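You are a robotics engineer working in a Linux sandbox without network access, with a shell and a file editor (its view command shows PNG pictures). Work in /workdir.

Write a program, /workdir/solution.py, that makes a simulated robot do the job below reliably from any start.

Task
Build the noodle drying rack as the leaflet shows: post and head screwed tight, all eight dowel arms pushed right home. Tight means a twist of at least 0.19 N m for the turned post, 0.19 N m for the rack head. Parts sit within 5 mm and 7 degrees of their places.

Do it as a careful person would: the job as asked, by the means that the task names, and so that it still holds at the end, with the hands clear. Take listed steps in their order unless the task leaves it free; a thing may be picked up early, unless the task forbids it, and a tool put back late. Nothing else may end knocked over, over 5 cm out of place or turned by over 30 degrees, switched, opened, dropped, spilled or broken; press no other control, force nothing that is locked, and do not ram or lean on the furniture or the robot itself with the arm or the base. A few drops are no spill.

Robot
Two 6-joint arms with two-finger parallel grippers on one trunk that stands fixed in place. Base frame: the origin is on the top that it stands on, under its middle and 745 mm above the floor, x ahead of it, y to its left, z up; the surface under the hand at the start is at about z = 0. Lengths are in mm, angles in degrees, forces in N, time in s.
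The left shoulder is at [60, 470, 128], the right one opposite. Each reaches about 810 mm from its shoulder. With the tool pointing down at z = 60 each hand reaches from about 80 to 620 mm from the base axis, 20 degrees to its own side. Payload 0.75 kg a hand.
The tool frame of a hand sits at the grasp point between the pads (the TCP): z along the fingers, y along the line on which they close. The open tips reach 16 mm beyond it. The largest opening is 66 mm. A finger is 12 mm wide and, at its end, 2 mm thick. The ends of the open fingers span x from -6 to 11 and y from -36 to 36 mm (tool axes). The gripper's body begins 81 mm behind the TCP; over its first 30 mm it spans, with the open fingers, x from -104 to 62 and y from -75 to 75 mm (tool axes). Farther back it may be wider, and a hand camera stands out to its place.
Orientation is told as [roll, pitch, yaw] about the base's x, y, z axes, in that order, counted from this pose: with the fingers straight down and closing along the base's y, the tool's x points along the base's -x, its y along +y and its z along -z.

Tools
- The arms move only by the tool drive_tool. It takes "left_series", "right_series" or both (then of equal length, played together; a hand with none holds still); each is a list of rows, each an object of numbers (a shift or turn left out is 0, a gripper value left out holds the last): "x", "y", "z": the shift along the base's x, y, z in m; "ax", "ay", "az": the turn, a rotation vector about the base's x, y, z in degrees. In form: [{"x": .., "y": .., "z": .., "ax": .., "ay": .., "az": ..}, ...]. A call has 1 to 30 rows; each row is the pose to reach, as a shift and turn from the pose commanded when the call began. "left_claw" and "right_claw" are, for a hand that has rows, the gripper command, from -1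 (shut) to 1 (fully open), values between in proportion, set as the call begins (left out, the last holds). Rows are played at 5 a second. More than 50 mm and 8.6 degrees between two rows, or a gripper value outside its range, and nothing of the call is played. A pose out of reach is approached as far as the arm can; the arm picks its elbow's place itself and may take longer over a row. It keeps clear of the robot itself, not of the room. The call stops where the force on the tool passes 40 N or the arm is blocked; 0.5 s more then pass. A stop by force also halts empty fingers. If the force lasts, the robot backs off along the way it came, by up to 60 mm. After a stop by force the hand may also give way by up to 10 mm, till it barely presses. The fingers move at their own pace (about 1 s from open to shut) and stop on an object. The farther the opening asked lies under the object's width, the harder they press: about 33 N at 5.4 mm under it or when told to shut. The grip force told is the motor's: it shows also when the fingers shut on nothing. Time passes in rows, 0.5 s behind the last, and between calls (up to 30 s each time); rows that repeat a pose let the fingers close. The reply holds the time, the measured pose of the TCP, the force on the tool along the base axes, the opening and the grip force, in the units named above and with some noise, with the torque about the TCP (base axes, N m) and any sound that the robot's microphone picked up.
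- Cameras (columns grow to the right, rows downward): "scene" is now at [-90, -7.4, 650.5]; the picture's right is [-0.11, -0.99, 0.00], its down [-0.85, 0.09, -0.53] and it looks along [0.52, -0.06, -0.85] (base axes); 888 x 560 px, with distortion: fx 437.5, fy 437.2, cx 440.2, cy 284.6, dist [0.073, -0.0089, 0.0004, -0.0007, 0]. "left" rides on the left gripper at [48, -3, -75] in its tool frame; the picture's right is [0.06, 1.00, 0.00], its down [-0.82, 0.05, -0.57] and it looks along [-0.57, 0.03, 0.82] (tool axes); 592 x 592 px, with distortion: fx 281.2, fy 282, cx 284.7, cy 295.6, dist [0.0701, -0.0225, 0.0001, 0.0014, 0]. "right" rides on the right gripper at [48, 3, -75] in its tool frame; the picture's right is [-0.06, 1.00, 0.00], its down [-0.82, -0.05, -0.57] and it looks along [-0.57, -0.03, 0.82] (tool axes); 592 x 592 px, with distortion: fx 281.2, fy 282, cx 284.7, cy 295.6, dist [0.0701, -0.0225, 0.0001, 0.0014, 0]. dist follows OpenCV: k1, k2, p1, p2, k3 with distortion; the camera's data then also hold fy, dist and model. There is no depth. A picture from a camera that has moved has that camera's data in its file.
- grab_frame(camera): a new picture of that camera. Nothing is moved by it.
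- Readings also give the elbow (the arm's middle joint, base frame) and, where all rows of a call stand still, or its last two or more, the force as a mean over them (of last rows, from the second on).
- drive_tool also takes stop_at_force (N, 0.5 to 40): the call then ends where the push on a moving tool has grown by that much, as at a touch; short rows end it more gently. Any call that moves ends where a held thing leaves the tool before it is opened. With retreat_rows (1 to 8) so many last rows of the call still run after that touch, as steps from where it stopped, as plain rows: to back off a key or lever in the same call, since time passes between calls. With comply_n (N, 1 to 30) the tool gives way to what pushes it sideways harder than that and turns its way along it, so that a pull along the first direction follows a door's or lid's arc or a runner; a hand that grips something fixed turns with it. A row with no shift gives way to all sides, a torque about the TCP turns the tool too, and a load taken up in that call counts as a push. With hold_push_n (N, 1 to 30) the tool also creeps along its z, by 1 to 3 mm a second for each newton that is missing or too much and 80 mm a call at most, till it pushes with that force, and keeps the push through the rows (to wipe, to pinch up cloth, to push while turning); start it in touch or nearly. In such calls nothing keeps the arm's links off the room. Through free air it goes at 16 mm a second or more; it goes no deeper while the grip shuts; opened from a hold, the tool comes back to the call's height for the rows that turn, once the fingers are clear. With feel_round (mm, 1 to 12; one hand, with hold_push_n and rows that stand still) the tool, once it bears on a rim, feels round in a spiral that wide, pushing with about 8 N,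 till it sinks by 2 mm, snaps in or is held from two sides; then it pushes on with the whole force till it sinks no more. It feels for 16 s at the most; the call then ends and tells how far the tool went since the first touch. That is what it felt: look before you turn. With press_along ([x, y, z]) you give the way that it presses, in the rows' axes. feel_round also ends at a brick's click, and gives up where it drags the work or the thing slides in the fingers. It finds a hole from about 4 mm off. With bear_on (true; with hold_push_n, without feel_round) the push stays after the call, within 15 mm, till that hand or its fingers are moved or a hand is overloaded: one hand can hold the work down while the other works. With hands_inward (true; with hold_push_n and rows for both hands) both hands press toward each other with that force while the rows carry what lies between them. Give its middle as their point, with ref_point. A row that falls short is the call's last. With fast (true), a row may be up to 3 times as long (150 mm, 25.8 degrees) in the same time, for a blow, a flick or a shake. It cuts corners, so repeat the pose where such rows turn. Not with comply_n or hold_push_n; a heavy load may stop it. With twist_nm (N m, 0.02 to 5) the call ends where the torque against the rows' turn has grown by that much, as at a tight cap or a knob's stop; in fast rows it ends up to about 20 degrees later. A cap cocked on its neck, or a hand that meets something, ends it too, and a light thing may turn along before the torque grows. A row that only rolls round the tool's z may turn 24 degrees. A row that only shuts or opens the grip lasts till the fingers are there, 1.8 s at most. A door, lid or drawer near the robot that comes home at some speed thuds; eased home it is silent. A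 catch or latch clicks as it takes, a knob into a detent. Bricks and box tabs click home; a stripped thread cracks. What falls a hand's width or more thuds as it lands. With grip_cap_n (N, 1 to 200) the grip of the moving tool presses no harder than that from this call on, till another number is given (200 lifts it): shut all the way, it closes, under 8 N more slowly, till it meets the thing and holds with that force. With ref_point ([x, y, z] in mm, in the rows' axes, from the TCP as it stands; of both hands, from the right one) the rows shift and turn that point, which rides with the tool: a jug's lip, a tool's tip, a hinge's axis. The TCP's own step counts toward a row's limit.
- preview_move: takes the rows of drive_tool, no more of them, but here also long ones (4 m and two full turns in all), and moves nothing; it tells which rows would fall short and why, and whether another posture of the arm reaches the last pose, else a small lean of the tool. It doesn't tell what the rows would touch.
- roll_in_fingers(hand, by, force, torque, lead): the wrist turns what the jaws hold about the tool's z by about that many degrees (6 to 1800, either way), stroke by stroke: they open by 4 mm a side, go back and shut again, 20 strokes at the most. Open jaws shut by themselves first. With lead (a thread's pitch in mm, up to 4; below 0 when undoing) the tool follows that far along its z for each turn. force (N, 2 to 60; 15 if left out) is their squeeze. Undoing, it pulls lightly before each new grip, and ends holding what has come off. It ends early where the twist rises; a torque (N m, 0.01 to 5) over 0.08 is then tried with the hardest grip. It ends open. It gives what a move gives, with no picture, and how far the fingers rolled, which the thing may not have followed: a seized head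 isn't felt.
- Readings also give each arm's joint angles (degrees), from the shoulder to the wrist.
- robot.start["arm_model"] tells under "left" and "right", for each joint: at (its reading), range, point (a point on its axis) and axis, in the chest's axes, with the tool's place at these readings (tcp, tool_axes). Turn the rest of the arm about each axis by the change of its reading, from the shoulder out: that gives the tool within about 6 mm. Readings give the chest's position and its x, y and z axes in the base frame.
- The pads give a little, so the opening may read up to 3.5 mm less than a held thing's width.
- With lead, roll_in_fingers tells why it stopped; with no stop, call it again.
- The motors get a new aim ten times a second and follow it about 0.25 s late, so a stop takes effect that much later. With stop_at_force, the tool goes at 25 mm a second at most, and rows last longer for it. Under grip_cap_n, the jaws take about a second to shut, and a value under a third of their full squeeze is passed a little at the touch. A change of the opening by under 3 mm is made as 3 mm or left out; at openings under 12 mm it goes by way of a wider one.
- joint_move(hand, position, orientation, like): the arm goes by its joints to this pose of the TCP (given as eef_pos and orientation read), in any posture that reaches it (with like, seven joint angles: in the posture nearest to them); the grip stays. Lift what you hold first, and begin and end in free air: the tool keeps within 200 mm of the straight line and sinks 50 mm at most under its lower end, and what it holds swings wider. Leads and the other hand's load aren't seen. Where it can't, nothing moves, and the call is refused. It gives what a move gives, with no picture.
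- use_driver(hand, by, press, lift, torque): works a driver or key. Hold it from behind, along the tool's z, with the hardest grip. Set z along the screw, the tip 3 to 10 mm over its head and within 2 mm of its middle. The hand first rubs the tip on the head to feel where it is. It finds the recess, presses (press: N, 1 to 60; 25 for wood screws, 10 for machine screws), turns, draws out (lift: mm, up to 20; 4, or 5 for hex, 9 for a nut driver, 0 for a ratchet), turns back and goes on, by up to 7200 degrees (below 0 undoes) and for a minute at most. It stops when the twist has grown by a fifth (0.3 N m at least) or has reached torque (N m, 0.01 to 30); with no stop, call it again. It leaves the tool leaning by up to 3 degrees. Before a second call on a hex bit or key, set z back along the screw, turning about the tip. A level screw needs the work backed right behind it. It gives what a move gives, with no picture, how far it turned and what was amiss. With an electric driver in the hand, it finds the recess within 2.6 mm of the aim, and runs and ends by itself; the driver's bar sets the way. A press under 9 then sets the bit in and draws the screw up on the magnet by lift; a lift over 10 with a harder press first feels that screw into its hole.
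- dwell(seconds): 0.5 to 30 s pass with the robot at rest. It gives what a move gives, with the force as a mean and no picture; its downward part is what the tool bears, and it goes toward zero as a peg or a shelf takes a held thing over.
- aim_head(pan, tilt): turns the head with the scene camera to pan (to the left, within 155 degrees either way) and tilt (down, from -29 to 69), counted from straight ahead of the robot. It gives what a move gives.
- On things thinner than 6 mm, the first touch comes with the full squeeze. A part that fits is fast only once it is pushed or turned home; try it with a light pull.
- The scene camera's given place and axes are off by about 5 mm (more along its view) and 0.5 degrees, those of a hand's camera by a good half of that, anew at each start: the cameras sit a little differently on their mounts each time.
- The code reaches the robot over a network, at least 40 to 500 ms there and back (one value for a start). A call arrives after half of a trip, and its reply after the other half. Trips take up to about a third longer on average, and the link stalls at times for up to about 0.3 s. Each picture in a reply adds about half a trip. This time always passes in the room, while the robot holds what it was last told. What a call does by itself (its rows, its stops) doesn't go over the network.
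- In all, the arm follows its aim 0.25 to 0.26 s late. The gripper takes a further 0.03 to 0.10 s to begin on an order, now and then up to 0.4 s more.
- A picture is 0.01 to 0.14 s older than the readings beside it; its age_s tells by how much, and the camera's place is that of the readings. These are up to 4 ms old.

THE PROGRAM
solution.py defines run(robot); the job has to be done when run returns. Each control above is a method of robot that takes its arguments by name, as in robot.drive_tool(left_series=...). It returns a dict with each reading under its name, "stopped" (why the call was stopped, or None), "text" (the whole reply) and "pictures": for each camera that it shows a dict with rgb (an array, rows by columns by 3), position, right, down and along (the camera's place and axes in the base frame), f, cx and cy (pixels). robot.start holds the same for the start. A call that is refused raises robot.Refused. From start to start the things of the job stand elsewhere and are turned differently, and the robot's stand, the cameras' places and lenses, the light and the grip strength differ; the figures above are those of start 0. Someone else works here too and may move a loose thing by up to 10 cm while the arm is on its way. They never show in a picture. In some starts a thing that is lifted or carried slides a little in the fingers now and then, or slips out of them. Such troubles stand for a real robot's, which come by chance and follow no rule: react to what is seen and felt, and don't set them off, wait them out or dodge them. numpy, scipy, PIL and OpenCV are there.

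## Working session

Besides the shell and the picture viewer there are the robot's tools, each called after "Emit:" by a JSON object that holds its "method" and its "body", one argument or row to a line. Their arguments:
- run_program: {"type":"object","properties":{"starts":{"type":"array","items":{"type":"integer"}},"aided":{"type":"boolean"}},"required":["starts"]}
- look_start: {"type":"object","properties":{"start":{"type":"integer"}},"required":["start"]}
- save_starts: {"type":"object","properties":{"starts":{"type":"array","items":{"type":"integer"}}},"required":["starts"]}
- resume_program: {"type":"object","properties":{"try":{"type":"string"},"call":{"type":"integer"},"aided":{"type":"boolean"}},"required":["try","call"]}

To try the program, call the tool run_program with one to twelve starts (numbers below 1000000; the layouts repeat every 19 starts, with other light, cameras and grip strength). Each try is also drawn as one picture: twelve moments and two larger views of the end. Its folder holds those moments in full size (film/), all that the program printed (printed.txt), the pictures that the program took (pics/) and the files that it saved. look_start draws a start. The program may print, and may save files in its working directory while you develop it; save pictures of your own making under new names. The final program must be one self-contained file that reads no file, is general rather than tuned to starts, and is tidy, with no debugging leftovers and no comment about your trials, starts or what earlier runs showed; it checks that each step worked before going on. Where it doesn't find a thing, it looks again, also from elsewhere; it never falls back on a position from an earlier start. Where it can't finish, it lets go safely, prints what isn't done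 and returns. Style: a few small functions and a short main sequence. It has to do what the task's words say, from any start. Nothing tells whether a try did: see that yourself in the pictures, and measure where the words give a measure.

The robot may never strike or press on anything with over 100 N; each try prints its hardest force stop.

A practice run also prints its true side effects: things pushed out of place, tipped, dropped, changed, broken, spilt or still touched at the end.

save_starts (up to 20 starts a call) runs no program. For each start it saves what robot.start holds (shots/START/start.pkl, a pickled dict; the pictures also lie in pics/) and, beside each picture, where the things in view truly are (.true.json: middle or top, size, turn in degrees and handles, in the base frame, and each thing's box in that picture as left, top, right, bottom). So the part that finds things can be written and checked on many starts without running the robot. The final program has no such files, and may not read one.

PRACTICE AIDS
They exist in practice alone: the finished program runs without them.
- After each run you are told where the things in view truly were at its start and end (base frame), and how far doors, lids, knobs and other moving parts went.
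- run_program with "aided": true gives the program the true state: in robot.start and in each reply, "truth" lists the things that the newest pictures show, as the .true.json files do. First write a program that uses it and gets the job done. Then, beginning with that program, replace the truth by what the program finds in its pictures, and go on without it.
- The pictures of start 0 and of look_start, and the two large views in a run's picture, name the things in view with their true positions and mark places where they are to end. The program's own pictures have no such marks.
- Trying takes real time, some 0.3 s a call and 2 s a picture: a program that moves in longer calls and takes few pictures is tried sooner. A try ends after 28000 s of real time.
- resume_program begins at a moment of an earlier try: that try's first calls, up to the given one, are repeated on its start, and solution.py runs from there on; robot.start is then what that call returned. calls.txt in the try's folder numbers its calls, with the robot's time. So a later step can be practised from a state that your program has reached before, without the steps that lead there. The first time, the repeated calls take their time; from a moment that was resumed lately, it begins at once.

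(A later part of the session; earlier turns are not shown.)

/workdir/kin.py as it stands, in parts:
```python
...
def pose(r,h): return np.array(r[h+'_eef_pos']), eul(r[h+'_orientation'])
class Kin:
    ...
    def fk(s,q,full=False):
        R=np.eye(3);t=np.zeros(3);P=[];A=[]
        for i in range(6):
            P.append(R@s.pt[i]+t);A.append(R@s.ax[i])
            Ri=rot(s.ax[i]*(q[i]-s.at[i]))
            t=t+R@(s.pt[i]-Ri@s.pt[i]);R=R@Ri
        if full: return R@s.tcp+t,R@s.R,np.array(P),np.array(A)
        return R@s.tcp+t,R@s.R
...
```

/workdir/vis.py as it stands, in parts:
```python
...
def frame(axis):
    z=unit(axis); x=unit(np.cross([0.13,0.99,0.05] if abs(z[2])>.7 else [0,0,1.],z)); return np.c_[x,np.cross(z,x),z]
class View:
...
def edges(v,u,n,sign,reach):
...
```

View /workdir/v/a.png

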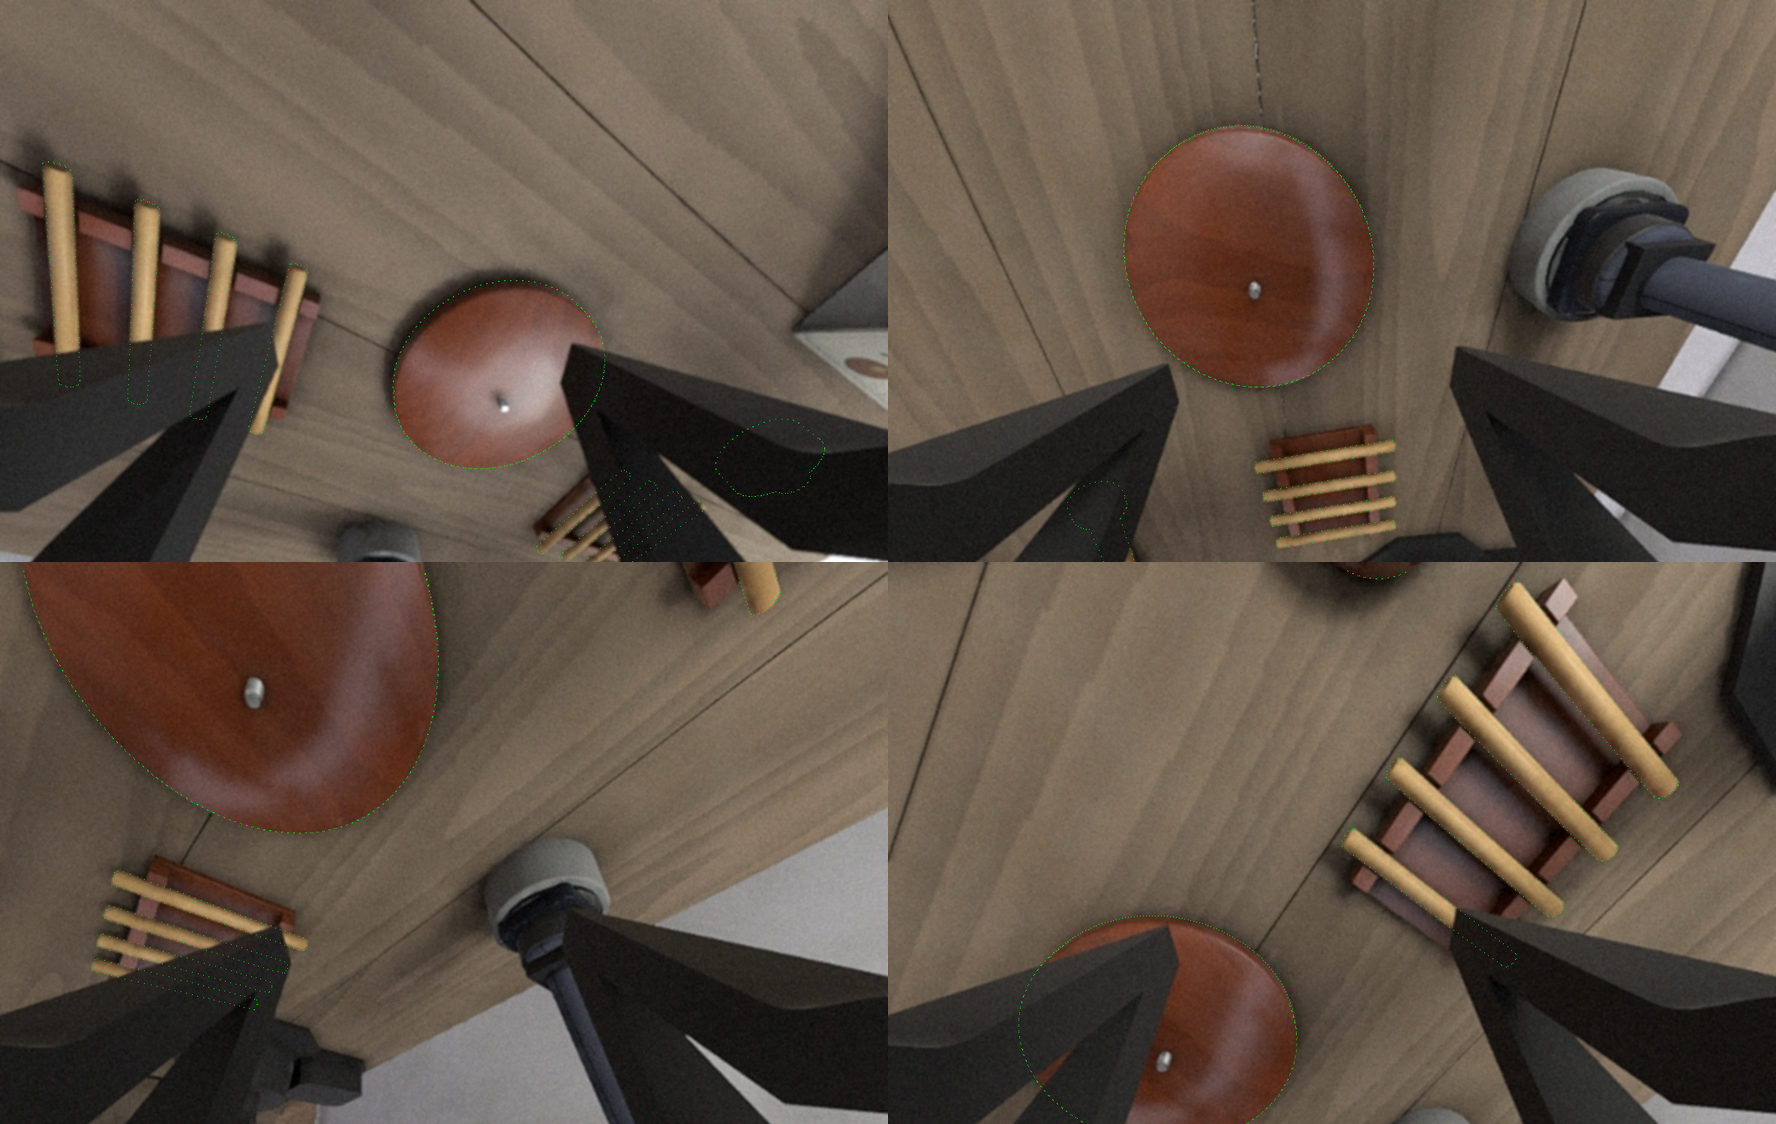

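```bash
cd /workdir; cat > errm.py <<'EOF'
from kin import *
from vis import View
import pickle,sys
np.set_printoptions(suppress=True,precision=2,linewidth=200)
run=sys.argv[1]
st,log=pickle.load(open(run+'/log.pkl','rb')); P,R,g,sd=pickle.load(open(run+'/geo.pkl','rb'))
v=View(log[0][2]); print('scene',P[0]-v.p,Rot.from_matrix(R[0]@v.R.T).as_rotvec(degrees=True),sd[0])
for h in('left','right'):
    K=Kin(st,h); D=[]
    for i,l in enumerate(log):
        if l[0]!=h or sd[i,:3].max()>1.2: continue
        v=View(l[2]); q=np.array(l[1][h+'_joint angles'])[J]; p,Rt,Pj,A=K.fk(q,True); pr,Rr=pose(l[1],h)
        dR=R[i]@v.R.T; tcp=P[i]+dR@(pr-v.p)
        D.append((q,pr,Rr,Pj,A,v.p,P[i]-v.p,Rot.from_matrix(dR).as_rotvec(),tcp-pr,p-pr))
    for d in D[:14]: print(d[0].round(),'tcp',d[8].round(1),'rot',np.degrees(d[7]).round(1),'joints',np.degrees(np.linalg.solve(np.r_[np.cross(d[4],d[5]-d[3]).T,d[4].T],np.r_[d[6],d[7]])).round(1),d[9].round(1))
    def fit(name,cols):
        Jm=np.concatenate([cols(d) for d in D]); y=np.concatenate([np.r_[d[6],d[7]] for d in D]); W=np.tile([1,1,1,250,250,250],len(D))
        x=np.linalg.lstsq(Jm*W[:,None],y*W,rcond=1e-4)[0]; r=(y-Jm@x).reshape(-1,6)
        print(h,name,'rms mm',r[:,:3].std(0),'deg',np.degrees(r[:,3:].std(0)),'x',x); return r
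    jq=lambda d:np.radians(1)*np.r_[np.cross(d[4],d[5]-d[3]).T,d[4].T]
    mt=lambda d:np.block([[d[2],np.zeros((3,3))],[np.zeros((3,3)),d[2]*np.radians(1)]])
    fit('q+mount',lambda d:np.c_[jq(d),mt(d)])
    def grav(d):
        com=d[1]-d[2][:,2]*110; return np.array([np.cross(com-d[3][k],[0,0,-1])@d[4][k] for k in range(6)])/100
    fit('q+mount+grav',lambda d:np.c_[jq(d),mt(d),(jq(d)*grav(d))[:,1:5]])
EOF
python3 errm.py runs/003_start0
```

```text
scene [3.07 2.77 2.87] [ 0.26  0.2  -0.45] [0.89 0.78 0.45 0.   0.   0.  ]
[ 12. -25. 135.  37.  66. -88.] tcp [-0.2 -2.5 -2.8] rot [ 2.3 -1.3  0.2] joints [ 2.7 -0.6  0.1 -2.6 -2.4  3. ] [-0.  -0.1  0.1]
[ 65. -20. 111.   3.  89.   8.] tcp [  5.4 -10.4  -1.5] rot [-1.  -3.2  0.5] joints [ 1.8  0.7 -0.4 -2.5 -2.7  2.3] [ 0.3  0.2 -0.3]
[ 65. -26. 118. -14.  96.  -2.] tcp [  5.9 -11.    0.7] rot [-1.2 -3.4 -0.1] joints [ 2.   0.8 -0.5 -2.2 -2.2  2.6] [-0.3 -0.1 -0.1]
[ 50.  -4. 117.  29.  44. -54.] tcp [-1.  -9.2  0.9] rot [ 0.3 -2.4 -0.1] joints [ 2.2  0.4 -0.7 -3.  -2.1  2.8] [-0.  -0.1  0.4]
[  35.    5.   76.   -2.  110. -103.] tcp [ 0.3 -8.8 -2.7] rot [ 1.3 -2.6  0.9] joints [ 2.3  0.1  0.3 -2.1 -1.6  3. ] [ 0.1  0.3 -0. ]
[ 65.  -8. 118. -12.  87. -11.] tcp [  4.3 -12.6  -2.2] rot [-1.1 -3.3 -0.8] joints [ 2.   1.  -0.7 -2.1 -2.2  2.5] [-0.  -0.   0.3]
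[ 77.  27.  67. -19.  68.  37.] tcp [ -1.4 -12.7   4.6] rot [-2.1 -2.7 -0.5] joints [ 1.2  0.8 -1.1 -2.8 -1.9  1.7] [ 0.1 -0.1 -0.6]
[  40.    8.   75.   10.   94. -113.] tcp [-3.6 -9.3 -2.1] rot [ 1.1 -2.4  1.1] joints [ 2.6 -0.3  0.6 -2.6 -2.   3.1] [-0.1  0.2 -0.3]
[ 53.  -8.  97. -17.  96. -55.] tcp [  2.5 -12.    0.6] rot [-0.3 -3.1 -0. ] joints [ 2.3  0.8 -0.5 -2.1 -1.5  2.9] [-0.2  0.1  0.3]
[ 48.  12.  91.  12.  77. -84.] tcp [ -2.1 -10.7  -3.1] rot [ 0.6 -2.6  0.2] joints [ 2.3  0.5 -0.3 -2.3 -2.   2.7] [0.1 0.1 0.4]
[ 44.  11.  92.  15.  76. -68.] tcp [ -0.4 -10.   -3.4] rot [ 0.7 -2.7  0.2] joints [ 2.2  0.3 -0.2 -2.3 -2.3  2.4] [-0.2  0.7 -0.5]
[ 53.   2. 108.  19.  65. 135.] tcp [-3.  -0.7 -4.4] rot [ 0.7 -3.1  0. ] joints [ 2.  -0.9  1.5 -3.  -2.7  2.3] [-0.  -0.3  0.4]
[ 43.  16.  61.  10. 113. 146.] tcp [-2.3 -1.3 -3.1] rot [ 1.4 -3.2  1.3] joints [ 1.7 -1.5  2.3 -3.  -2.5  1.9] [0.1 0.1 0.1]
[ 52. -10. 104.  -8.  85. -56.] tcp [  1.6 -11.7   0.6] rot [-0.2 -3.   0. ] joints [ 2.5  0.6 -0.5 -2.3 -1.8  3. ] [-0.4  0.3 -0.3]
left q+mount rms mm [1.74 0.86 0.7 ] deg [0.18 0.3  0.07] x [ 1.84  0.1   0.07 -2.66 -2.01 27.97 -3.41 21.82  0.56  0.29 -0.32 25.71]
left q+mount+grav rms mm [1.67 0.92 0.6 ] deg [0.19 0.27 0.07] x [ 1.84 -0.4   0.24 -2.64 -1.98  8.76 -4.47  5.87  0.65  0.25 -0.28  6.49  0.12 -0.04  0.17 -0.09]
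[ 44.   2.  89.   2.  84. -29.] tcp [1.5 1.6 1. ] rot [-0.6 -1.4 -1.3] joints [ 0.8  0.  -0.2 -1.6 -0.5  2.2] [ 0.1 -0.1 -0.1]
[ 69.   3. 100. -10. 108. -31.] tcp [1.2 3.9 0.5] rot [ 0.1 -2.6 -0.7] joints [ 1.   0.2 -0.5 -1.2 -0.4  2.4] [ 0.1  0.1 -0.1]
[ 63.  23.  47.   9. 110. -29.] tcp [1.3 4.2 0.1] rot [-0.3 -1.2 -2. ] joints [ 0.6  0.8 -1.5 -1.3  0.1  2.2] [ 0.   0.  -0.5]
[  55.    8.   78.   13.  116. -157.] tcp [ 3.2  2.7 -2.6] rot [-1.6 -2.1 -1.3] joints [ 0.8  0.7 -0.7 -1.9 -0.3  2.1] [ 0.2 -0.2 -0.2]
[ 50.  24.  62.  21.  77. 139.] tcp [ 1.8  2.7 -1.7] rot [-0.9 -1.3 -1.5] joints [ 0.8  0.2 -0.3 -2.2 -0.9  2.1] [ 0.6 -0.1 -0.3]
[ 74.  52.  20. -11. 110. 158.] tcp [0.1 4.1 1.1] rot [ 0.5 -2.4 -1.8] joints [ 0.8  1.3 -2.6 -2.2  0.5  1.9] [ 0.6  0.1 -0.2]
[ 54.  15.  72.  27.  93. -83.] tcp [ 0.7  2.8 -2.4] rot [-1.5 -1.1 -1.4] joints [ 0.9  0.5 -0.8 -1.8 -0.2  2.3] [ 0.3 -0.2 -0.1]
[ 47. -12. 117.  -4.  78. -40.] tcp [2.1 1.3 1.2] rot [-0.6 -1.6 -0.8] joints [ 0.9 -0.  -0.2 -1.5 -0.4  2.2] [-0.2 -0.1 -0.2]
[ 50.  17.  70.  21.  87. -37.] tcp [ 1.   2.5 -1.3] rot [-0.9 -0.9 -1.5] joints [ 0.7  0.3 -0.4 -1.5 -0.5  2.1] [0.2 0.2 0.5]
[ 60. -40. 117.   5.  78.   4.] tcp [2.3 1.6 1.8] rot [ 0.4 -0.9 -1.6] joints [ 1.2 -0.  -0.1 -1.8 -0.9  2.5] [ 0.2  0.2 -0.3]
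[ 70.  32.  61. -12.  95. -45.] tcp [0.3 4.5 1.4] rot [ 0.3 -1.9 -1.2] joints [ 0.7  0.5 -0.9 -1.4 -0.1  2.1] [-0.1 -0.1 -0.2]
[ 58.  12.  79.  -2.  99. -74.] tcp [1.5 2.2 0.6] rot [-0.6 -1.9 -1.3] joints [ 0.8  0.2 -0.4 -1.5 -0.3  2.2] [ 0.2  0.1 -0.1]
[ 47. -23. 119.  19.  72. -26.] tcp [ 1.1  0.8 -0.4] rot [-0.7 -0.9 -1.2] joints [ 1.  -0.1 -0.1 -1.6 -0.7  2.3] [ 0.1  0.  -0.1]
[ 29. -19. 105.   5.  89. -46.] tcp [ 1.7 -0.9  0.4] rot [-1.1 -1.1 -1.5] joints [ 0.9 -0.1 -0.  -1.7 -0.4  2.3] [-0.1 -0.  -0. ]
right q+mount rms mm [0.88 0.66 0.44] deg [0.09 0.13 0.07] x [ 0.83  0.2  -0.13 -1.8  -0.82 -3.95 -0.11  5.73 -1.18 -0.35 -0.06  6.1 ]
right q+mount+grav rms mm [0.82 0.67 0.46] deg [0.11 0.11 0.07] x [  0.84  -0.04  -0.27  -1.79  -0.83  13.79   0.71  -9.03  -1.18  -0.36  -0.04 -11.62   0.04   0.08   0.16  -0.28]
```

```bash
cd /workdir; cat > core.py <<'EOF'
"""Builds the noodle drying rack: post onto the foot, head onto the post, eight dowels into the head.

Lengths are in mm and angles in degrees. A pose is a 4 x 4 matrix in the base frame.
"""
import cv2
import numpy as np
from numpy.linalg import inv, norm
from scipy.ndimage import gaussian_filter1d
from scipy.spatial.transform import Rotation

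X, Y, Z = np.eye(3)
DOWNWARD = np.diag([-1.0, 1.0, -1.0, 1.0])


class Trouble(Exception):
    """A step did not work."""


# ---------------------------------------------------------------- geometry

def unit(v):
    return v / np.maximum(norm(v, axis=-1, keepdims=True), 1e-9)


def motion(shift=(0, 0, 0), turn=(0, 0, 0)):
    """The pose made of a shift and a rotation vector."""
    pose = np.eye(4)
    pose[:3, :3] = cv2.Rodrigues(np.radians(np.array(turn, float)))[0]
    pose[:3, 3] = shift
    return pose


def swing(point, turn):
    """The motion that turns about a point."""
    return motion(point, turn) @ motion(-np.asarray(point, float))


def turn_of(pose):
    return Rotation.from_matrix(pose[:3, :3]).as_rotvec(degrees=True)


def apply(pose, points):
    return np.asarray(points, float) @ pose[:3, :3].T + pose[:3, 3]


def from_axes(point, axes):
    pose = motion(point)
    u, _, v = np.linalg.svd(np.array(axes, float).T)
    pose[:3, :3] = u @ v
    return pose


def heading(angle):
    return np.array([np.cos(np.radians(angle)), np.sin(np.radians(angle)), 0.0])


def bearing(v):
    return np.degrees(np.arctan2(v[1], v[0]))


def wrap(angle, period=360):
    return (angle + period / 2) % period - period / 2


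def hand_pose(point, facing, lean=0):
    """A tool pose whose camera looks toward the bearing `facing`, the fingers leaning that way too."""
    return motion(point, Z * facing) @ motion(turn=-Y * lean) @ DOWNWARD


def between(a, b, share):
    pose = motion(turn=turn_of(b @ inv(a)) * share) @ a
    pose[:3, 3] = a[:3, 3] + (b - a)[:3, 3] * share
    return pose


class Unknown:
    """Numbers to be fitted to pictures, each expected to be zero within its spread."""

    def __init__(self, spread):
        self.spread = np.array(spread, float)
        self.value = np.zeros(len(spread))

    def motion(self):
        return motion(self.value[:3], self.value[3:])


# ---------------------------------------------------------------- shapes

RING = 72


class Shape:
    """A turned part: its (radius, height) profile, and the sign of its wood's tint."""

    def __init__(self, name, tint, profile):
        self.name, self.tint = name, tint
        self.profile = np.array(profile, float)
        self.length = self.profile[-1, 1]
        around = np.array([heading(a) for a in np.arange(RING) * 360 / RING])
        self.mesh = np.concatenate([around * r + Z * z for r, z in self.profile])


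FOOT = Shape("foot", -1, [(94, 0), (95, 2), (95, 15), (60, 20)])
POST = Shape("post", 1, [(26, 0), (26, 16), (15.3, 32), (15, 141), (19.3, 162.5), (19.3, 176)])
HEAD = Shape("head", -1, [(45, 0.5), (45, 29), (15.3, 29.2), (15.3, 52), (11.5, 55)])
DOWEL = Shape("dowel", 1, [(5.1, 0), (6.1, 1), (6.1, 149), (5.1, 150)])


class Part:
    """A shape at a place. The spread of its offset is given along and about its own axes."""

    def __init__(self, shape, pose, spread):
        self.shape, self.rough = shape, pose
        self.offset = Unknown(spread)
        self.unknowns = [self.offset]

    @property
    def pose(self):
        return self.rough @ self.offset.motion()

    def at(self, height):
        return apply(self.pose, Z * height)

    @property
    def middle(self):
        return self.at(self.shape.length / 2)

    @property
    def axis(self):
        return self.pose[:3, 2]

    def outline(self, view):
        """Points of the silhouette, and the outward normals there in the picture."""
        mesh = apply(self.pose, self.shape.mesh)
        local = apply(inv(view.pose), mesh)
        flat = (local[:, :2] / np.maximum(local[:, 2:], 1)).astype(np.float32)
        pixels = view.project(mesh)
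        filled = np.zeros(view.tint.shape, np.uint8)
        sides = [np.zeros((0, 2), int)]
        for i in range(0, len(mesh) - RING, RING):
            if local[i:i + 2 * RING, 2].min() > 15:
                hull = i + cv2.convexHull(flat[i:i + 2 * RING], returnPoints=False).ravel()
                cv2.fillConvexPoly(filled, np.round(pixels[hull] * 16).astype(np.int32), 1, shift=4)
                sides.append(np.c_[hull, np.roll(hull, -1)])
        a, b = np.concatenate(sides).T
        run = np.r_[0, np.cumsum(norm(pixels[b] - pixels[a], axis=1))]
        marks = np.arange(1, run[-1], 3)
        k = np.searchsorted(run, marks) - 1
        step = mesh[b[k]] - mesh[a[k]]
        points = mesh[a[k]] + step * ((marks - run[k]) / (run[k + 1] - run[k]))[:, None]
        spots, normals = view.normals(points, step)
        keep = view.shows(spots) & (sample(filled.astype(np.float32), spots + 1.6 * normals) < 0.3)
        return points[keep], normals[keep]

    def contrast(self, view):
        """A picture in which the part is bright and its surroundings are about zero."""
        return np.clip(view.tint * self.shape.tint, -0.03, 0.22)


# ---------------------------------------------------------------- pictures

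def sample(image, spots):
    """The image's values at an array of (column, row) spots."""
    if spots.size == 0:
        return np.zeros(spots.shape[:-1] + image.shape[2:])
    grid = spots.reshape(len(spots), -1, 2).astype(np.float32)
    values = cv2.remap(image, grid, None, cv2.INTER_LINEAR, borderMode=cv2.BORDER_REPLICATE)
    return values.reshape(spots.shape[:-1] + image.shape[2:])


def camera_pose(picture):
    return from_axes(picture["position"], [picture["right"], picture["down"], picture["along"]])


class View:
    """A picture. Its tint is below zero on red wood, above zero on pale wood and near zero elsewhere."""

    def __init__(self, picture, mount, arm=None):
        self.rgb = picture["rgb"].astype(np.float32)
        log = np.log(cv2.GaussianBlur(self.rgb, (0, 0), 1.0) + 6)
        tint = 2 * log[..., 1] - log[..., 0] - log[..., 2]
        self.tint = tint - np.median(tint)
        self.light = log.mean(axis=2)
        self.focal = np.array([picture["f"], picture["fy"]])
        self.centre = np.array([picture["cx"], picture["cy"]])
        self.dist = picture["dist"]
        self.told, self.mount, self.arm = camera_pose(picture), mount, arm
        self.unknowns = [mount]
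        if arm:
            self.joints = arm.solve(self.told @ inv(arm.camera), arm.joints)[0]
            self.play = Unknown([1, 1, 1, 0.25, 0.25, 0.25])
            self.unknowns += [arm.offsets, self.play]

    @property
    def tool(self):
        return self.arm.forward(self.joints + self.arm.offsets.value) @ self.play.motion()

    @property
    def pose(self):
        return (self.tool @ self.arm.camera if self.arm else self.told) @ self.mount.motion()

    def project(self, points):
        local = apply(inv(self.pose), points)
        x, y = np.moveaxis(np.clip(local[..., :2] / np.maximum(local[..., 2:], 1), -3, 3), -1, 0)
        k1, k2, p1, p2, k3 = self.dist
        r2 = np.minimum(x * x + y * y, 2.6)
        gain = 1 + r2 * (k1 + r2 * (k2 + r2 * k3))
        bent = [x * gain + 2 * p1 * x * y + p2 * (r2 + 2 * x * x), y * gain + 2 * p2 * x * y + p1 * (r2 + 2 * y * y)]
        return np.stack(bent, axis=-1) * self.focal + self.centre

    def normals(self, points, tangents):
        spots = self.project(points)
        along = unit(self.project(points + 0.05 * unit(tangents)) - spots)
        return spots, along[:, ::-1] * [1, -1]

    def shows(self, spots, margin=5):
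        return ((spots > margin) & (spots < np.array(self.tint.shape[::-1]) - 1 - margin)).all(axis=-1)


def find_edges(view, contrast, spots, normals, reach):
    """How many pixels along each normal the part truly ends; NaN where no edge shows."""
    def across(image, offsets):
        line = spots[:, None] + offsets[..., None] * normals[:, None]
        return sum(sample(image, line + k * normals[:, None, ::-1] * [1, -1]) for k in (-1.5, 0, 1.5)) / 3

    rows = np.arange(len(spots))
    wide = np.arange(-reach - 4, reach + 4.1, 0.5)
    drop = -8 * gaussian_filter1d(across(contrast, wide[None]), 2.5, axis=1, order=1)[:, 7:-7]
    wide = wide[7:-7]
    k = (drop * (1 - 0.3 * (wide / wide[-1]) ** 2)).argmax(axis=1)
    near = np.arange(-4, 4.1, 0.5)
    slope = norm(gaussian_filter1d(across(view.rgb, wide[k, None] + near), 1.3, axis=1, order=1), axis=2)
    j = (slope * np.exp(-near ** 2 / 12))[:, 3:-3].argmax(axis=1) + 3
    a, b, c = slope[rows, j - 1], slope[rows, j], slope[rows, j + 1]
    found = (drop[rows, k] > 0.045) & (k > 0) & (k < len(wide) - 1) & (b >= np.maximum(a, c))
    return np.where(found, wide[k] + near[j] + 0.25 * (a - c) / np.minimum(a - 2 * b + c, -1e-6), np.nan)


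def measure(view, part, reach):
    """The part's outline points, their normals and how far the picture's edges lie from them."""
    points, normals = part.outline(view)
    if len(points) == 0:
        return points, normals, np.zeros(0)
    return points, normals, find_edges(view, part.contrast(view), view.project(points), normals, reach)


def support(view, part):
    """The share of the part's outline that the picture bears out."""
    gaps = measure(view, part, 3)[2]
    return (np.abs(gaps) < 1.2).sum() / max(len(gaps), 30)


def sensitivity(thing, columns, count):
    """How a view or part shifts and turns in the base frame with each of the unknowns."""
    matrix, back = np.zeros((6, count)), inv(thing.pose)
    for unknown in thing.unknowns:
        for i, column in enumerate(columns.get(unknown, [])):
            unknown.value[i] += 1e-3
            change = thing.pose @ back
            unknown.value[i] -= 1e-3
            matrix[:, column] = np.r_[change[:3, 3], change[2, 1], change[0, 2], change[1, 0]] / 1e-3
    return matrix


def fit(views, parts, also=(), reaches=(12, 7, 4, 3, 2)):
    """Moves the parts, and changes the unknowns in `also`, till the outlines lie on the pictures' edges."""
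    unknowns = list(dict.fromkeys([u for part in parts for u in part.unknowns] + list(also)))
    ends = np.cumsum([len(u.value) for u in unknowns])
    columns = {u: np.arange(end - len(u.value), end) for u, end in zip(unknowns, ends)}
    stiffness = np.concatenate([u.spread for u in unknowns]) ** -2.0
    for reach in reaches:
        moves = {thing: sensitivity(thing, columns, ends[-1]) for thing in [*views, *parts]}
        slopes, gaps = [], []
        for view in views:
            for part in parts:
                points, normals, gap = measure(view, part, reach)
                found = ~np.isnan(gap)
                points, normals = points[found], normals[found]
                shifted = view.project(points + 0.01 * np.eye(3)[:, None]) - view.project(points)
                pull = (shifted * normals).sum(axis=2).T / 0.01
                slopes.append(np.c_[pull, np.cross(points, pull)] @ (moves[part] - moves[view]))
                gaps.append(gap[found])
        slopes, gaps = np.concatenate(slopes), np.concatenate(gaps)
        value = np.concatenate([u.value for u in unknowns])
        step = np.zeros(len(value))
        for scale in np.array([3, 2, 1.4, 1, 1]) * reach / 4:
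            weighted = slopes.T / (1 + ((gaps - slopes @ step) / scale) ** 2) ** 2
            step = np.linalg.solve(weighted @ slopes + np.diag(stiffness), weighted @ gaps - stiffness * value)
        for unknown in unknowns:
            unknown.value += step[columns[unknown]]


# ---------------------------------------------------------------- finding things

CELL = 2.5
TABLE = np.stack(np.meshgrid(np.arange(-80, 720, CELL), np.arange(-640, 660, CELL), indexing="ij"), axis=-1)


def standing(shape, point):
    return Part(shape, motion([point[0], point[1], 0]), [15, 15, 0.3, 0.2, 0.2, 0.01])


def lying(shape, middle, angle):
    """A part on its side, its own x pointing down and its top toward the bearing `angle`."""
    droop = 2.4 if shape is POST else 0
    pose = motion(middle, Z * angle) @ motion(turn=Y * (90 + droop)) @ motion(-Z * shape.length / 2)
    return Part(shape, pose, [1, 15, 15, 8, 0.5, 0.01])


def footprint(shape, angle):
    """A filter that answers 1 to the shape seen from above: upright, or lying along `angle`."""
    grid = np.stack(np.meshgrid(*[np.arange(-46, 47) * CELL] * 2, indexing="ij"), axis=-1)
    if angle is None:
        inside = norm(grid, axis=2) < shape.profile[:, 0].max()
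    else:
        along, aside = grid @ heading(angle)[:2] + shape.length / 2, grid @ heading(angle + 90)[:2]
        inside = np.abs(aside) < np.interp(along, *shape.profile.T[::-1], left=0, right=0)
    rim = (cv2.dilate(inside.astype(np.uint8), cv2.getStructuringElement(cv2.MORPH_ELLIPSE, (11, 11))) > 0) & ~inside
    return (inside / inside.sum() - rim / rim.sum()).astype(np.float32)


def candidates(view, shape, height, angles, count):
    """The likeliest (point, angle) pairs for a shape whose widest part is `height` above the table."""
    ground = np.dstack([TABLE, np.full(TABLE.shape[:2], height)])
    spots = view.project(ground)
    tint = sample(view.tint, spots) * shape.tint * view.shows(spots, 0)
    wood = (np.clip((tint - 0.04) / 0.08, 0, 1) * (tint < 0.45 if shape.tint > 0 else 1)).astype(np.float32)
    answers = np.array([cv2.filter2D(wood, -1, footprint(shape, angle)) for angle in angles])
    best = answers.max(axis=0)
    for _ in range(count):
        i, j = np.unravel_index(best.argmax(), best.shape)
        if best[i, j] < 0.3:
            return
        angle = angles[answers[:, i, j].argmax()]
        yield ground[i, j], angle
        apart = TABLE - TABLE[i, j]
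        along = heading(angle or 0)[:2]
        apart = apart - np.clip(apart @ along, -60, 60)[..., None] * along * (angle is not None)
        best[norm(apart, axis=2) < shape.profile[:, 0].max() + 8] = 0


def find(view, shape, upright, height, count=3):
    """The parts of this shape that the picture shows on the table, the clearest first."""
    angles = [None] if upright else np.arange(0, 360, 10) if shape is POST else np.arange(0, 180, 5)
    found = []
    for point, angle in candidates(view, shape, height, angles, count):
        options = [standing(shape, point)] if upright else [lying(shape, point, angle)]
        if shape is POST and not upright:
            options.append(lying(shape, point, angle + 180))
        for part in options:
            fit([view], [part], reaches=(10, 7, 4, 3, 2) if view.arm else (6, 4, 3, 2))
            part.support = support(view, part)
        found.append(max(options, key=lambda part: part.support))
    return sorted([part for part in found if part.support > 0.45], key=lambda part: -part.support)
EOF
cat > t_find.py <<'EOF'
from core import *
import pickle,json,time
np.set_printoptions(suppress=True,precision=1,linewidth=200)
for s in range(19):
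    st=pickle.load(open(f'shots/{s}/start.pkl','rb')); T=json.load(open(f'shots/{s}/pics/000_scene.true.json'))['things']
    v=View(st['pictures']['scene'],Unknown([3,3,5,.5,.5,.5])); t=time.time(); out=[]
    for sh,up,h,c in((FOOT,1,12,2),(HEAD,1,22,4),(POST,0,23,3),(DOWEL,0,20,12)):
        f=find(v,sh,up,h,c); C=np.array([x['centre'] for x in T if x['name'].split()[-1]=={'dowel':'arm'}.get(sh.name,sh.name)])
        out.append(sh.name+' '+' '.join('%.2f/%.0f'%(p.support,norm((C-p.middle)[:,:2],axis=1).min()) for p in f))
    print(s,' | '.join(out),round(time.time()-t,1))
EOF
export OMP_NUM_THREADS=1; python3 t_find.py
```

```text
0 foot 0.79/3 | head 0.83/4 | post 0.90/9 | dowel 0.83/3 0.83/7 0.83/3 0.82/7 0.79/7 0.75/6 0.73/4 0.70/4 0.50/72 1.1
1 foot 0.69/1 | head 0.85/2 | post 0.84/6 | dowel 0.94/1 0.87/3 0.86/1 0.85/3 0.83/1 0.81/0 0.76/1 0.75/1 1.0
2 foot 0.50/2 | head 0.59/14 | post 0.71/11 | dowel 0.95/4 0.95/3 0.91/6 0.90/11 0.88/4 0.87/8 0.86/9 0.84/8 1.1
3 foot 0.71/13 | head 0.78/13 0.48/410 | post 0.48/16 | dowel 0.94/14 0.93/11 0.90/11 0.89/15 0.86/13 0.86/12 0.86/15 0.86/12 1.0
4 foot 0.61/11 | head 0.71/14 | post  | dowel 0.87/10 0.81/10 0.79/9 0.77/14 0.75/11 0.73/10 0.70/14 0.64/14 0.47/73 1.1
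5 foot 0.66/8 | head 0.68/11 | post 0.88/5 | dowel 0.91/7 0.90/7 0.88/6 0.81/7 0.81/9 0.71/9 0.68/9 0.58/9 1.1
6 foot 0.64/8 | head 0.78/10 | post 0.74/17 | dowel 0.84/7 0.81/8 0.79/10 0.78/8 0.76/9 0.74/7 0.73/9 0.70/9 1.1
7 foot 0.55/3 | head 0.72/5 | post 0.54/6 | dowel 0.97/2 0.93/3 0.90/2 0.89/3 0.84/4 0.84/5 0.73/5 0.69/5 1.1
8 foot 0.65/8 | head 0.66/11 | post  | dowel 0.78/9 0.77/9 0.73/8 0.72/10 0.68/8 0.65/9 0.65/10 0.56/10 1.1
9 foot 0.69/7 | head 0.80/8 | post 0.92/7 | dowel 0.94/6 0.94/6 0.89/7 0.87/6 0.86/7 0.79/8 0.71/7 0.62/8 1.1
10 foot 0.59/7 | head 0.82/9 | post 0.90/10 | dowel 0.93/7 0.92/5 0.89/8 0.88/5 0.87/8 0.83/5 0.80/5 0.77/8 1.1
11 foot 0.66/7 | head 0.86/12 | post 0.84/11 | dowel 0.86/9 0.85/6 0.82/5 0.82/9 0.78/10 0.77/5 0.76/7 0.71/10 1.2
12 foot 0.71/13 | head 0.74/15 | post 0.75/22 | dowel 0.88/13 0.85/13 0.82/14 0.82/12 0.79/12 0.78/12 0.77/14 0.74/13 0.47/81 1.2
13 foot 0.54/14 | head 0.88/16 | post 0.70/20 | dowel 0.83/14 0.78/14 0.77/14 0.75/16 0.75/16 0.73/15 0.73/14 0.70/11 0.52/83 0.49/76 1.1
14 foot 0.80/3 | head 0.85/5 | post 0.88/9 | dowel 0.88/3 0.88/5 0.85/2 0.85/6 0.82/2 0.81/5 0.79/4 0.79/2 0.49/66 0.47/64 1.1
15 foot 0.68/9 | head 0.76/11 | post 0.86/7 | dowel 0.87/7 0.86/7 0.86/5 0.83/6 0.73/9 0.72/8 0.72/8 0.71/9 0.48/63 1.1
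16 foot 0.58/6 | head 0.79/8 | post 0.83/5 | dowel 0.69/10 0.67/2 0.62/4 0.60/9 0.58/2 0.57/11 0.57/7 0.56/11 0.48/59 1.1
17 foot 0.54/9 | head 0.88/10 | post 0.82/8 | dowel 0.93/5 0.90/7 0.88/7 0.83/6 0.81/10 0.79/11 0.72/11 0.72/11 1.1
18 foot 0.74/12 | head 0.69/12 | post 0.51/40 | dowel 0.93/13 0.90/15 0.85/13 0.81/13 0.79/12 0.77/12 0.76/13 0.67/13 0.46/76 0.45/67 1.1
```

```bash
cd /workdir; cat > arms.py <<'EOF'
from core import *
# ---------------------------------------------------------------- arms

JOINTS = [0, 1, 3, 4, 5, 6]
OPEN = 66.0


class Arm:
    """One arm. Its true pose is its reading plus joint offsets that are fitted to its camera's pictures."""

    def __init__(self, robot, name):
        self.robot, self.name = robot, name
        self.side = 1 if name == "left" else -1
        model, chest = robot.start["arm_model"][name], np.array(robot.start["chest position"])
        self.zero = np.array(model["at"])[JOINTS]
        self.limits = np.array(model["range"])[JOINTS].T
        self.pivots = np.array(model["point"])[JOINTS] + chest
        self.axes = unit(np.array(model["axis"])[JOINTS])
        self.zero_pose = from_axes(model["tcp"] + chest, model["tool_axes"])
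        self.camera = inv(self.zero_pose) @ camera_pose(robot.start["pictures"][name])
        self.offsets = Unknown([2.5, 0.7, 0.7, 2.5, 2.5, 2.5])
        self.mount = Unknown([2.5, 2.5, 2.5, 0.4, 0.4, 0.4])
        self.read(robot.start)

    def read(self, reply):
        told = motion(reply[self.name + "_eef_pos"])
        told[:3, :3] = Rotation.from_euler("xyz", reply[self.name + "_orientation"], degrees=True).as_matrix()
        self.joints = self.solve(told @ DOWNWARD, np.array(reply[self.name + "_joint angles"])[JOINTS])[0]
        self.width = reply[self.name + "_width"]
        self.force = np.array(reply.get(self.name + "_mean force", reply[self.name + "_wrist_force"]))

    def links(self, joints):
        poses = [np.eye(4)]
        for pivot, axis, angle in zip(self.pivots, self.axes, joints - self.zero):
            poses.append(poses[-1] @ swing(pivot, axis * angle))
        return np.array(poses[1:])

    def forward(self, joints):
        return self.links(joints)[-1] @ self.zero_pose

    def solve(self, goal, joints):
        """The joint angles for a pose, found from nearby ones, and by how much they miss it."""
        for _ in range(40):
            links = self.links(joints)
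            pose = links[-1] @ self.zero_pose
            miss = np.r_[(goal - pose)[:3, 3], 200 * np.radians(turn_of(goal @ inv(pose)))]
            if norm(miss) < 0.03:
                break
            axes = np.einsum("nij,nj->ni", links[:, :3, :3], self.axes)
            pivots = np.einsum("nij,nj->ni", links[:, :3, :3], self.pivots) + links[:, :3, 3]
            slopes = np.c_[np.cross(axes, pose[:3, 3] - pivots), 200 * axes]
            step = np.degrees(np.linalg.solve(slopes @ slopes.T + 100 * np.eye(6), slopes @ miss))
            joints = np.clip(joints + step * min(1, 25 / np.abs(step).max()), *self.limits)
        return joints, norm(miss)

    @property
    def pose(self):
        return self.forward(self.joints + self.offsets.value)


def aim(view, parts):
    """Turns a hand camera's view so that the parts fall roughly where its picture shows them."""
    drawn = np.zeros(view.tint.shape, np.float32)
    for part in parts:
        points = part.outline(view)[0]
        if len(points) > 10:
            cv2.fillConvexPoly(drawn, cv2.convexHull(view.project(points).astype(np.int32)), part.shape.tint)
    seen = cv2.copyMakeBorder(np.clip(view.tint, -0.15, 0.15), *[50] * 4, cv2.BORDER_CONSTANT)
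    right, down = np.array(cv2.minMaxLoc(cv2.matchTemplate(seen, drawn, cv2.TM_CCORR))[3]) - 50
    turn = view.arm.camera[:3, :3] @ np.degrees([down, -right, 0]) / (1.25 * view.focal[0])
    view.play.value += np.r_[swing(view.arm.camera[:3, 3], turn)[:3, 3], turn]
EOF
cat > t_cal.py <<'EOF'
from arms import *
import pickle,json,time,types,sys
np.set_printoptions(suppress=True,precision=2,linewidth=200)
run='runs/003_start0'
st,log=pickle.load(open(run+'/log.pkl','rb')); P,R,g,sd=pickle.load(open(run+'/geo.pkl','rb'))
rb=types.SimpleNamespace(start=st)
for seed in range(4):
    rng=np.random.default_rng(seed)
    A={h:Arm(rb,h) for h in('left','right')}; sm=Unknown([3,3,5,.5,.5,.5]); sv=View(log[0][2],sm); t=time.time()
    parts=find(sv,FOOT,1,12,1)+find(sv,HEAD,1,22,1)+find(sv,POST,0,23,1)+find(sv,DOWEL,0,20,8)
    def mk(i):
        a=A[log[i][0]]; a.read(log[i][1]); return View(log[i][2],a.mount,a)
    views=[sv]
    for i in np.r_[rng.choice(30,5,False)+1,rng.choice(30,5,False)+31]:
        v=mk(i); aim(v,parts); views.append(v)
        fit(views,parts,[u for w in views for u in w.unknowns],reaches=(16,10,5))
    fit(views,parts,[u for w in views for u in w.unknowns],reaches=(6,4,3,2,2))
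    print(time.time()-t,sm.value,parts[0].middle,parts[1].middle,parts[2].middle)
    for h,a in A.items():
        E=[]
        for i,l in enumerate(log):
            if l[0]==h and sd[i,:3].max()<1.2:
                T=mk(i).pose; E.append(np.r_[T[:3,3]-P[i],Rotation.from_matrix(T[:3,:3]@R[i].T).as_rotvec(degrees=True)])
        print(' ',h,a.offsets.value,a.mount.value,'err',np.mean(E,0),np.std(E,0))
EOF
export OMP_NUM_THREADS=1; python3 t_cal.py
```

```text
8.428664922714233 [-2.76 -4.54 -0.49 -0.08  0.11  0.6 ] [263.08  11.79  10.13] [ 329.49 -316.57   27.63] [456.87 310.56  22.93]
  left [ 1.71  0.56 -0.43 -2.63 -1.94  2.05] [ 1.31  3.65  2.81 -0.24 -0.24 -0.27] err [ 3.48 -1.44  0.46 -0.08  0.15 -0.16] [1.7  0.66 0.65 0.14 0.28 0.07]
  right [ 0.46  0.23 -0.2  -1.83 -0.78  1.84] [ 0.27  0.12 -1.07 -0.05  0.26  0.23] err [ 2.44 -1.66 -0.1   0.06 -0.03 -0.06] [0.51 0.51 0.47 0.09 0.09 0.06]
8.544223070144653 [-3.21 -4.37 -0.55 -0.12  0.15  0.66] [262.4   11.86  10.14] [ 328.18 -316.56   27.59] [456.71 310.22  22.75]
  left [ 1.74  0.34 -0.35 -2.72 -1.82  1.98] [ 0.18  3.69  3.72 -0.26 -0.08 -0.12] err [ 2.34 -0.87  0.63 -0.07 -0.05 -0.28] [1.75 0.74 0.61 0.18 0.27 0.06]
  right [ 0.42  0.21 -0.12 -1.75 -0.77  1.87] [ 1.02  0.59 -1.45  0.01  0.19  0.16] err [ 1.85 -1.88  0.23  0.04  0.01 -0.12] [0.71 0.79 0.47 0.13 0.11 0.08]
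8.582417011260986 [-4.05 -4.32 -0.6  -0.11  0.16  0.63] [262.53  12.7   10.19] [ 328.66 -315.98   27.63] [456.66 311.06  22.66]
  left [ 1.59  0.28 -0.19 -2.64 -1.81  1.86] [ 1.18  4.04  3.44 -0.2  -0.12 -0.18] err [ 3.18 -0.13  0.63  0.03  0.1  -0.21] [1.51 0.71 0.56 0.16 0.26 0.05]
  right [ 0.59  0.2  -0.22 -1.91 -0.68  2.  ] [ 0.66 -0.23 -1.04 -0.02  0.2   0.19] err [ 1.52 -1.63  0.08 -0.03 -0.1  -0.09] [0.63 0.66 0.44 0.1  0.12 0.06]
8.609896898269653 [-3.67 -4.83 -0.3  -0.07  0.06  0.62] [263.76  13.32  10.1 ] [ 330.13 -315.08   27.55] [457.99 312.1   23.02]
  left [ 1.2   0.47 -0.23 -2.64 -1.93  1.61] [ 0.66  4.16  2.63 -0.35 -0.12 -0.16] err [ 5.09  0.79  0.35  0.    0.12 -0.1 ] [1.14 0.67 0.65 0.14 0.16 0.07]
  right [ 0.49  0.19 -0.17 -1.71 -0.97  1.91] [ 0.01  1.19 -0.64  0.15  0.15  0.17] err [ 2.29 -0.61  0.23  0.18 -0.15 -0.11] [0.78 0.76 0.7  0.18 0.15 0.12]
```

```bash
cd /workdir; python3 - <<'EOF'
s=open('arms.py').read()
s=s.replace('''

def aim(view, parts):''','''
    def look(self):
        return View(self.robot.grab_frame(camera=self.name)["pictures"][self.name], self.mount, self)

    def call(self, control, **arguments):
        reply = getattr(self.robot, control)(**arguments)
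        for arm in (self, self.other):
            arm.read(reply)
        return reply

    def posture(self, goal):
        """The motor angles for a true pose, with the elbow up and the wrist unflipped; None if out of reach."""
        waist = -self.side * bearing(goal[:3, 3] - self.pivots[0])
        for roll in (0, 120, -120):
            joints, miss = self.solve(goal, np.array([waist, 10, 90, 0, 80, roll], float))
            joints = joints - self.offsets.value
            if miss < 1 and (joints > self.limits[0] + 2).all() and (joints < self.limits[1] - 2).all():
                return joints
        return None

    def play(self, poses, opening=None, **options):
        """Drives through poses, given as the motors read them."""
        now = self.forward(self.joints)
        rows = [np.r_[(pose - now)[:3, 3] / 1000, turn_of(pose @ inv(now))] for pose in poses]
        options[self.name + "_series"] = [dict(zip(("x", "y", "z", "ax", "ay", "az"), row.tolist())) for row in rows]
        if opening is not None:
            options[self.name + "_claw"] = 2 * opening / OPEN - 1
        return self.call("drive_tool", **options)

    def line(self, goal, step=25):
        """The poses of a straight move to a true pose."""
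        now = self.forward(self.joints)
        end = self.forward(self.solve(goal, self.joints + self.offsets.value)[0] - self.offsets.value)
        count = int(min(30, max(norm((end - now)[:3, 3]) / step, norm(turn_of(end @ inv(now))) / 6) + 1))
        return [between(now, end, (i + 1) / count) for i in range(count)]

    def move(self, goal, step=25, opening=None, **options):
        return self.play(self.line(goal, step), opening, **options)

    def travel(self, goal, opening=None):
        """Moves joint by joint through free air."""
        end = self.posture(goal)
        if end is None:
            raise Trouble(f"the {self.name} hand cannot reach {goal[:3, 3].round()}")
        start = self.joints
        count = int(max(np.abs(end - start).max() / 6, norm((goal - self.pose)[:3, 3]) / 30) + 1)
        while True:
            poses = [self.forward(start + (end - start) * i / count) for i in range(count + 1)]
            if all(norm((b - a)[:3, 3]) < 40 and norm(turn_of(b @ inv(a))) < 7.5 for a, b in zip(poses, poses[1:])):
                break
            count += 1
        for chunk in np.array_split(poses[1:], count // 22 + 1):
            self.play(chunk, opening)


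def aim(view, parts):''')
open('arms.py','w').write(s)
EOF
cat > exp.py <<'EOF'
from arms import *
import pickle
np.set_printoptions(suppress=True,precision=1,linewidth=200)
def mkarms(robot):
    L,R=Arm(robot,'left'),Arm(robot,'right'); L.other=R;R.other=L; return L,R
def park(a): a.travel(hand_pose([270,a.side*560,330],-a.side*60))
def scene(robot,sm): return View(robot.grab_frame(camera='scene')['pictures']['scene'],sm)
def calibrate(robot,L,R):
    sm=Unknown([3,3,5,.5,.5,.5])
    for a in(L,R): park(a)
    sv=scene(robot,sm)
    parts=find(sv,FOOT,1,12,1)+find(sv,HEAD,1,22,1)+find(sv,POST,0,23,1)+find(sv,DOWEL,0,20,10)[:8]
    views=[sv]
    for a in(L,R):
        s=a.side; c=np.mean([p.middle for p in parts[3:] if p.middle[1]*s>0],axis=0)*[1,1,0]
        for face,back,z,lean in((-90,-10,200,0),(-20,30,190,-10),(-160,80,180,5),(60,100,200,-15),(-90,30,150,15)):
            face=face*s
            a.travel(hand_pose(c-heading(face)*back+Z*z,face,lean))
            v=a.look(); aim(v,parts); views.append(v)
            fit(views,parts,[u for w in views for u in w.unknowns],reaches=(16,10,5))
        park(a)
    fit(views,parts,[u for w in views for u in w.unknowns],reaches=(6,4,3,2,2))
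    for a in(L,R): print(a.name,a.offsets.value,a.mount.value)
    print(sm.value,[p.middle for p in parts[:3]])
    print(np.array([v.play.value for v in views[1:]]))
    pickle.dump(dict(L=(L.offsets.value,L.mount.value,L.camera),R=(R.offsets.value,R.mount.value,R.camera),sm=sm.value,start={k:v for k,v in robot.start.items()}),open('cal.pkl','wb'))
    return sm,parts
def restore(robot,run):
    import types
    c=pickle.load(open(f'/workdir/runs/{run}/cal.pkl','rb'))
    L,R=mkarms(types.SimpleNamespace(start=c['start'])); sm=Unknown([3,3,5,.5,.5,.5]); sm.value=c['sm']
    for a,k in((L,'L'),(R,'R')): a.offsets.value,a.mount.value,a.camera=c[k]; a.robot=robot
    L.call('dwell',seconds=0.5)
    return L,R,sm
def err(a,g): return np.r_[(a.pose-g)[:3,3],turn_of(a.pose@inv(g))]
EOF
cat > solution.py <<'EOF'
import sys; sys.path.insert(0,'/workdir')
from exp import *
def run(robot):
    L,R=mkarms(robot); sm,parts=calibrate(robot,L,R)
    a=L; g=hand_pose([400,120,200],-90); a.travel(g); print('travel',err(a,g))
    for i in range(5): a.move(g); print(' again',err(a,g),a.force)
    for d in ([2,0,0],[0,2,0],[0,0,2],[-2,0,0],[0,-2,0],[0,0,-2]):
        g=motion(d)@g
        for i in range(4): a.move(g); print(d,err(a,g),a.force)
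    g=hand_pose([420,120,30],-90); a.move(g,opening=0); a.move(g)
    r=a.move(motion(-30*Z)@g,stop_at_force=5); print(r['text'],a.pose[:3,3])
    for i in range(6):
        r=a.play([motion(-3*Z)@a.forward(a.joints)]*3); print(a.pose[:3,3],a.force,r['stopped'])
    r=a.move(motion(60*Z)@g); print(err(a,motion(60*Z)@g))
    r=a.move(g);r=a.move(motion(-30*Z)@g,stop_at_force=5)
    r=a.play([a.forward(a.joints)]*10,hold_push_n=15);print(r['text'],a.pose[:3,3])
    r=a.move(motion(60*Z)@g); print(err(a,motion(60*Z)@g))
EOF
```

```text
(no output)
```

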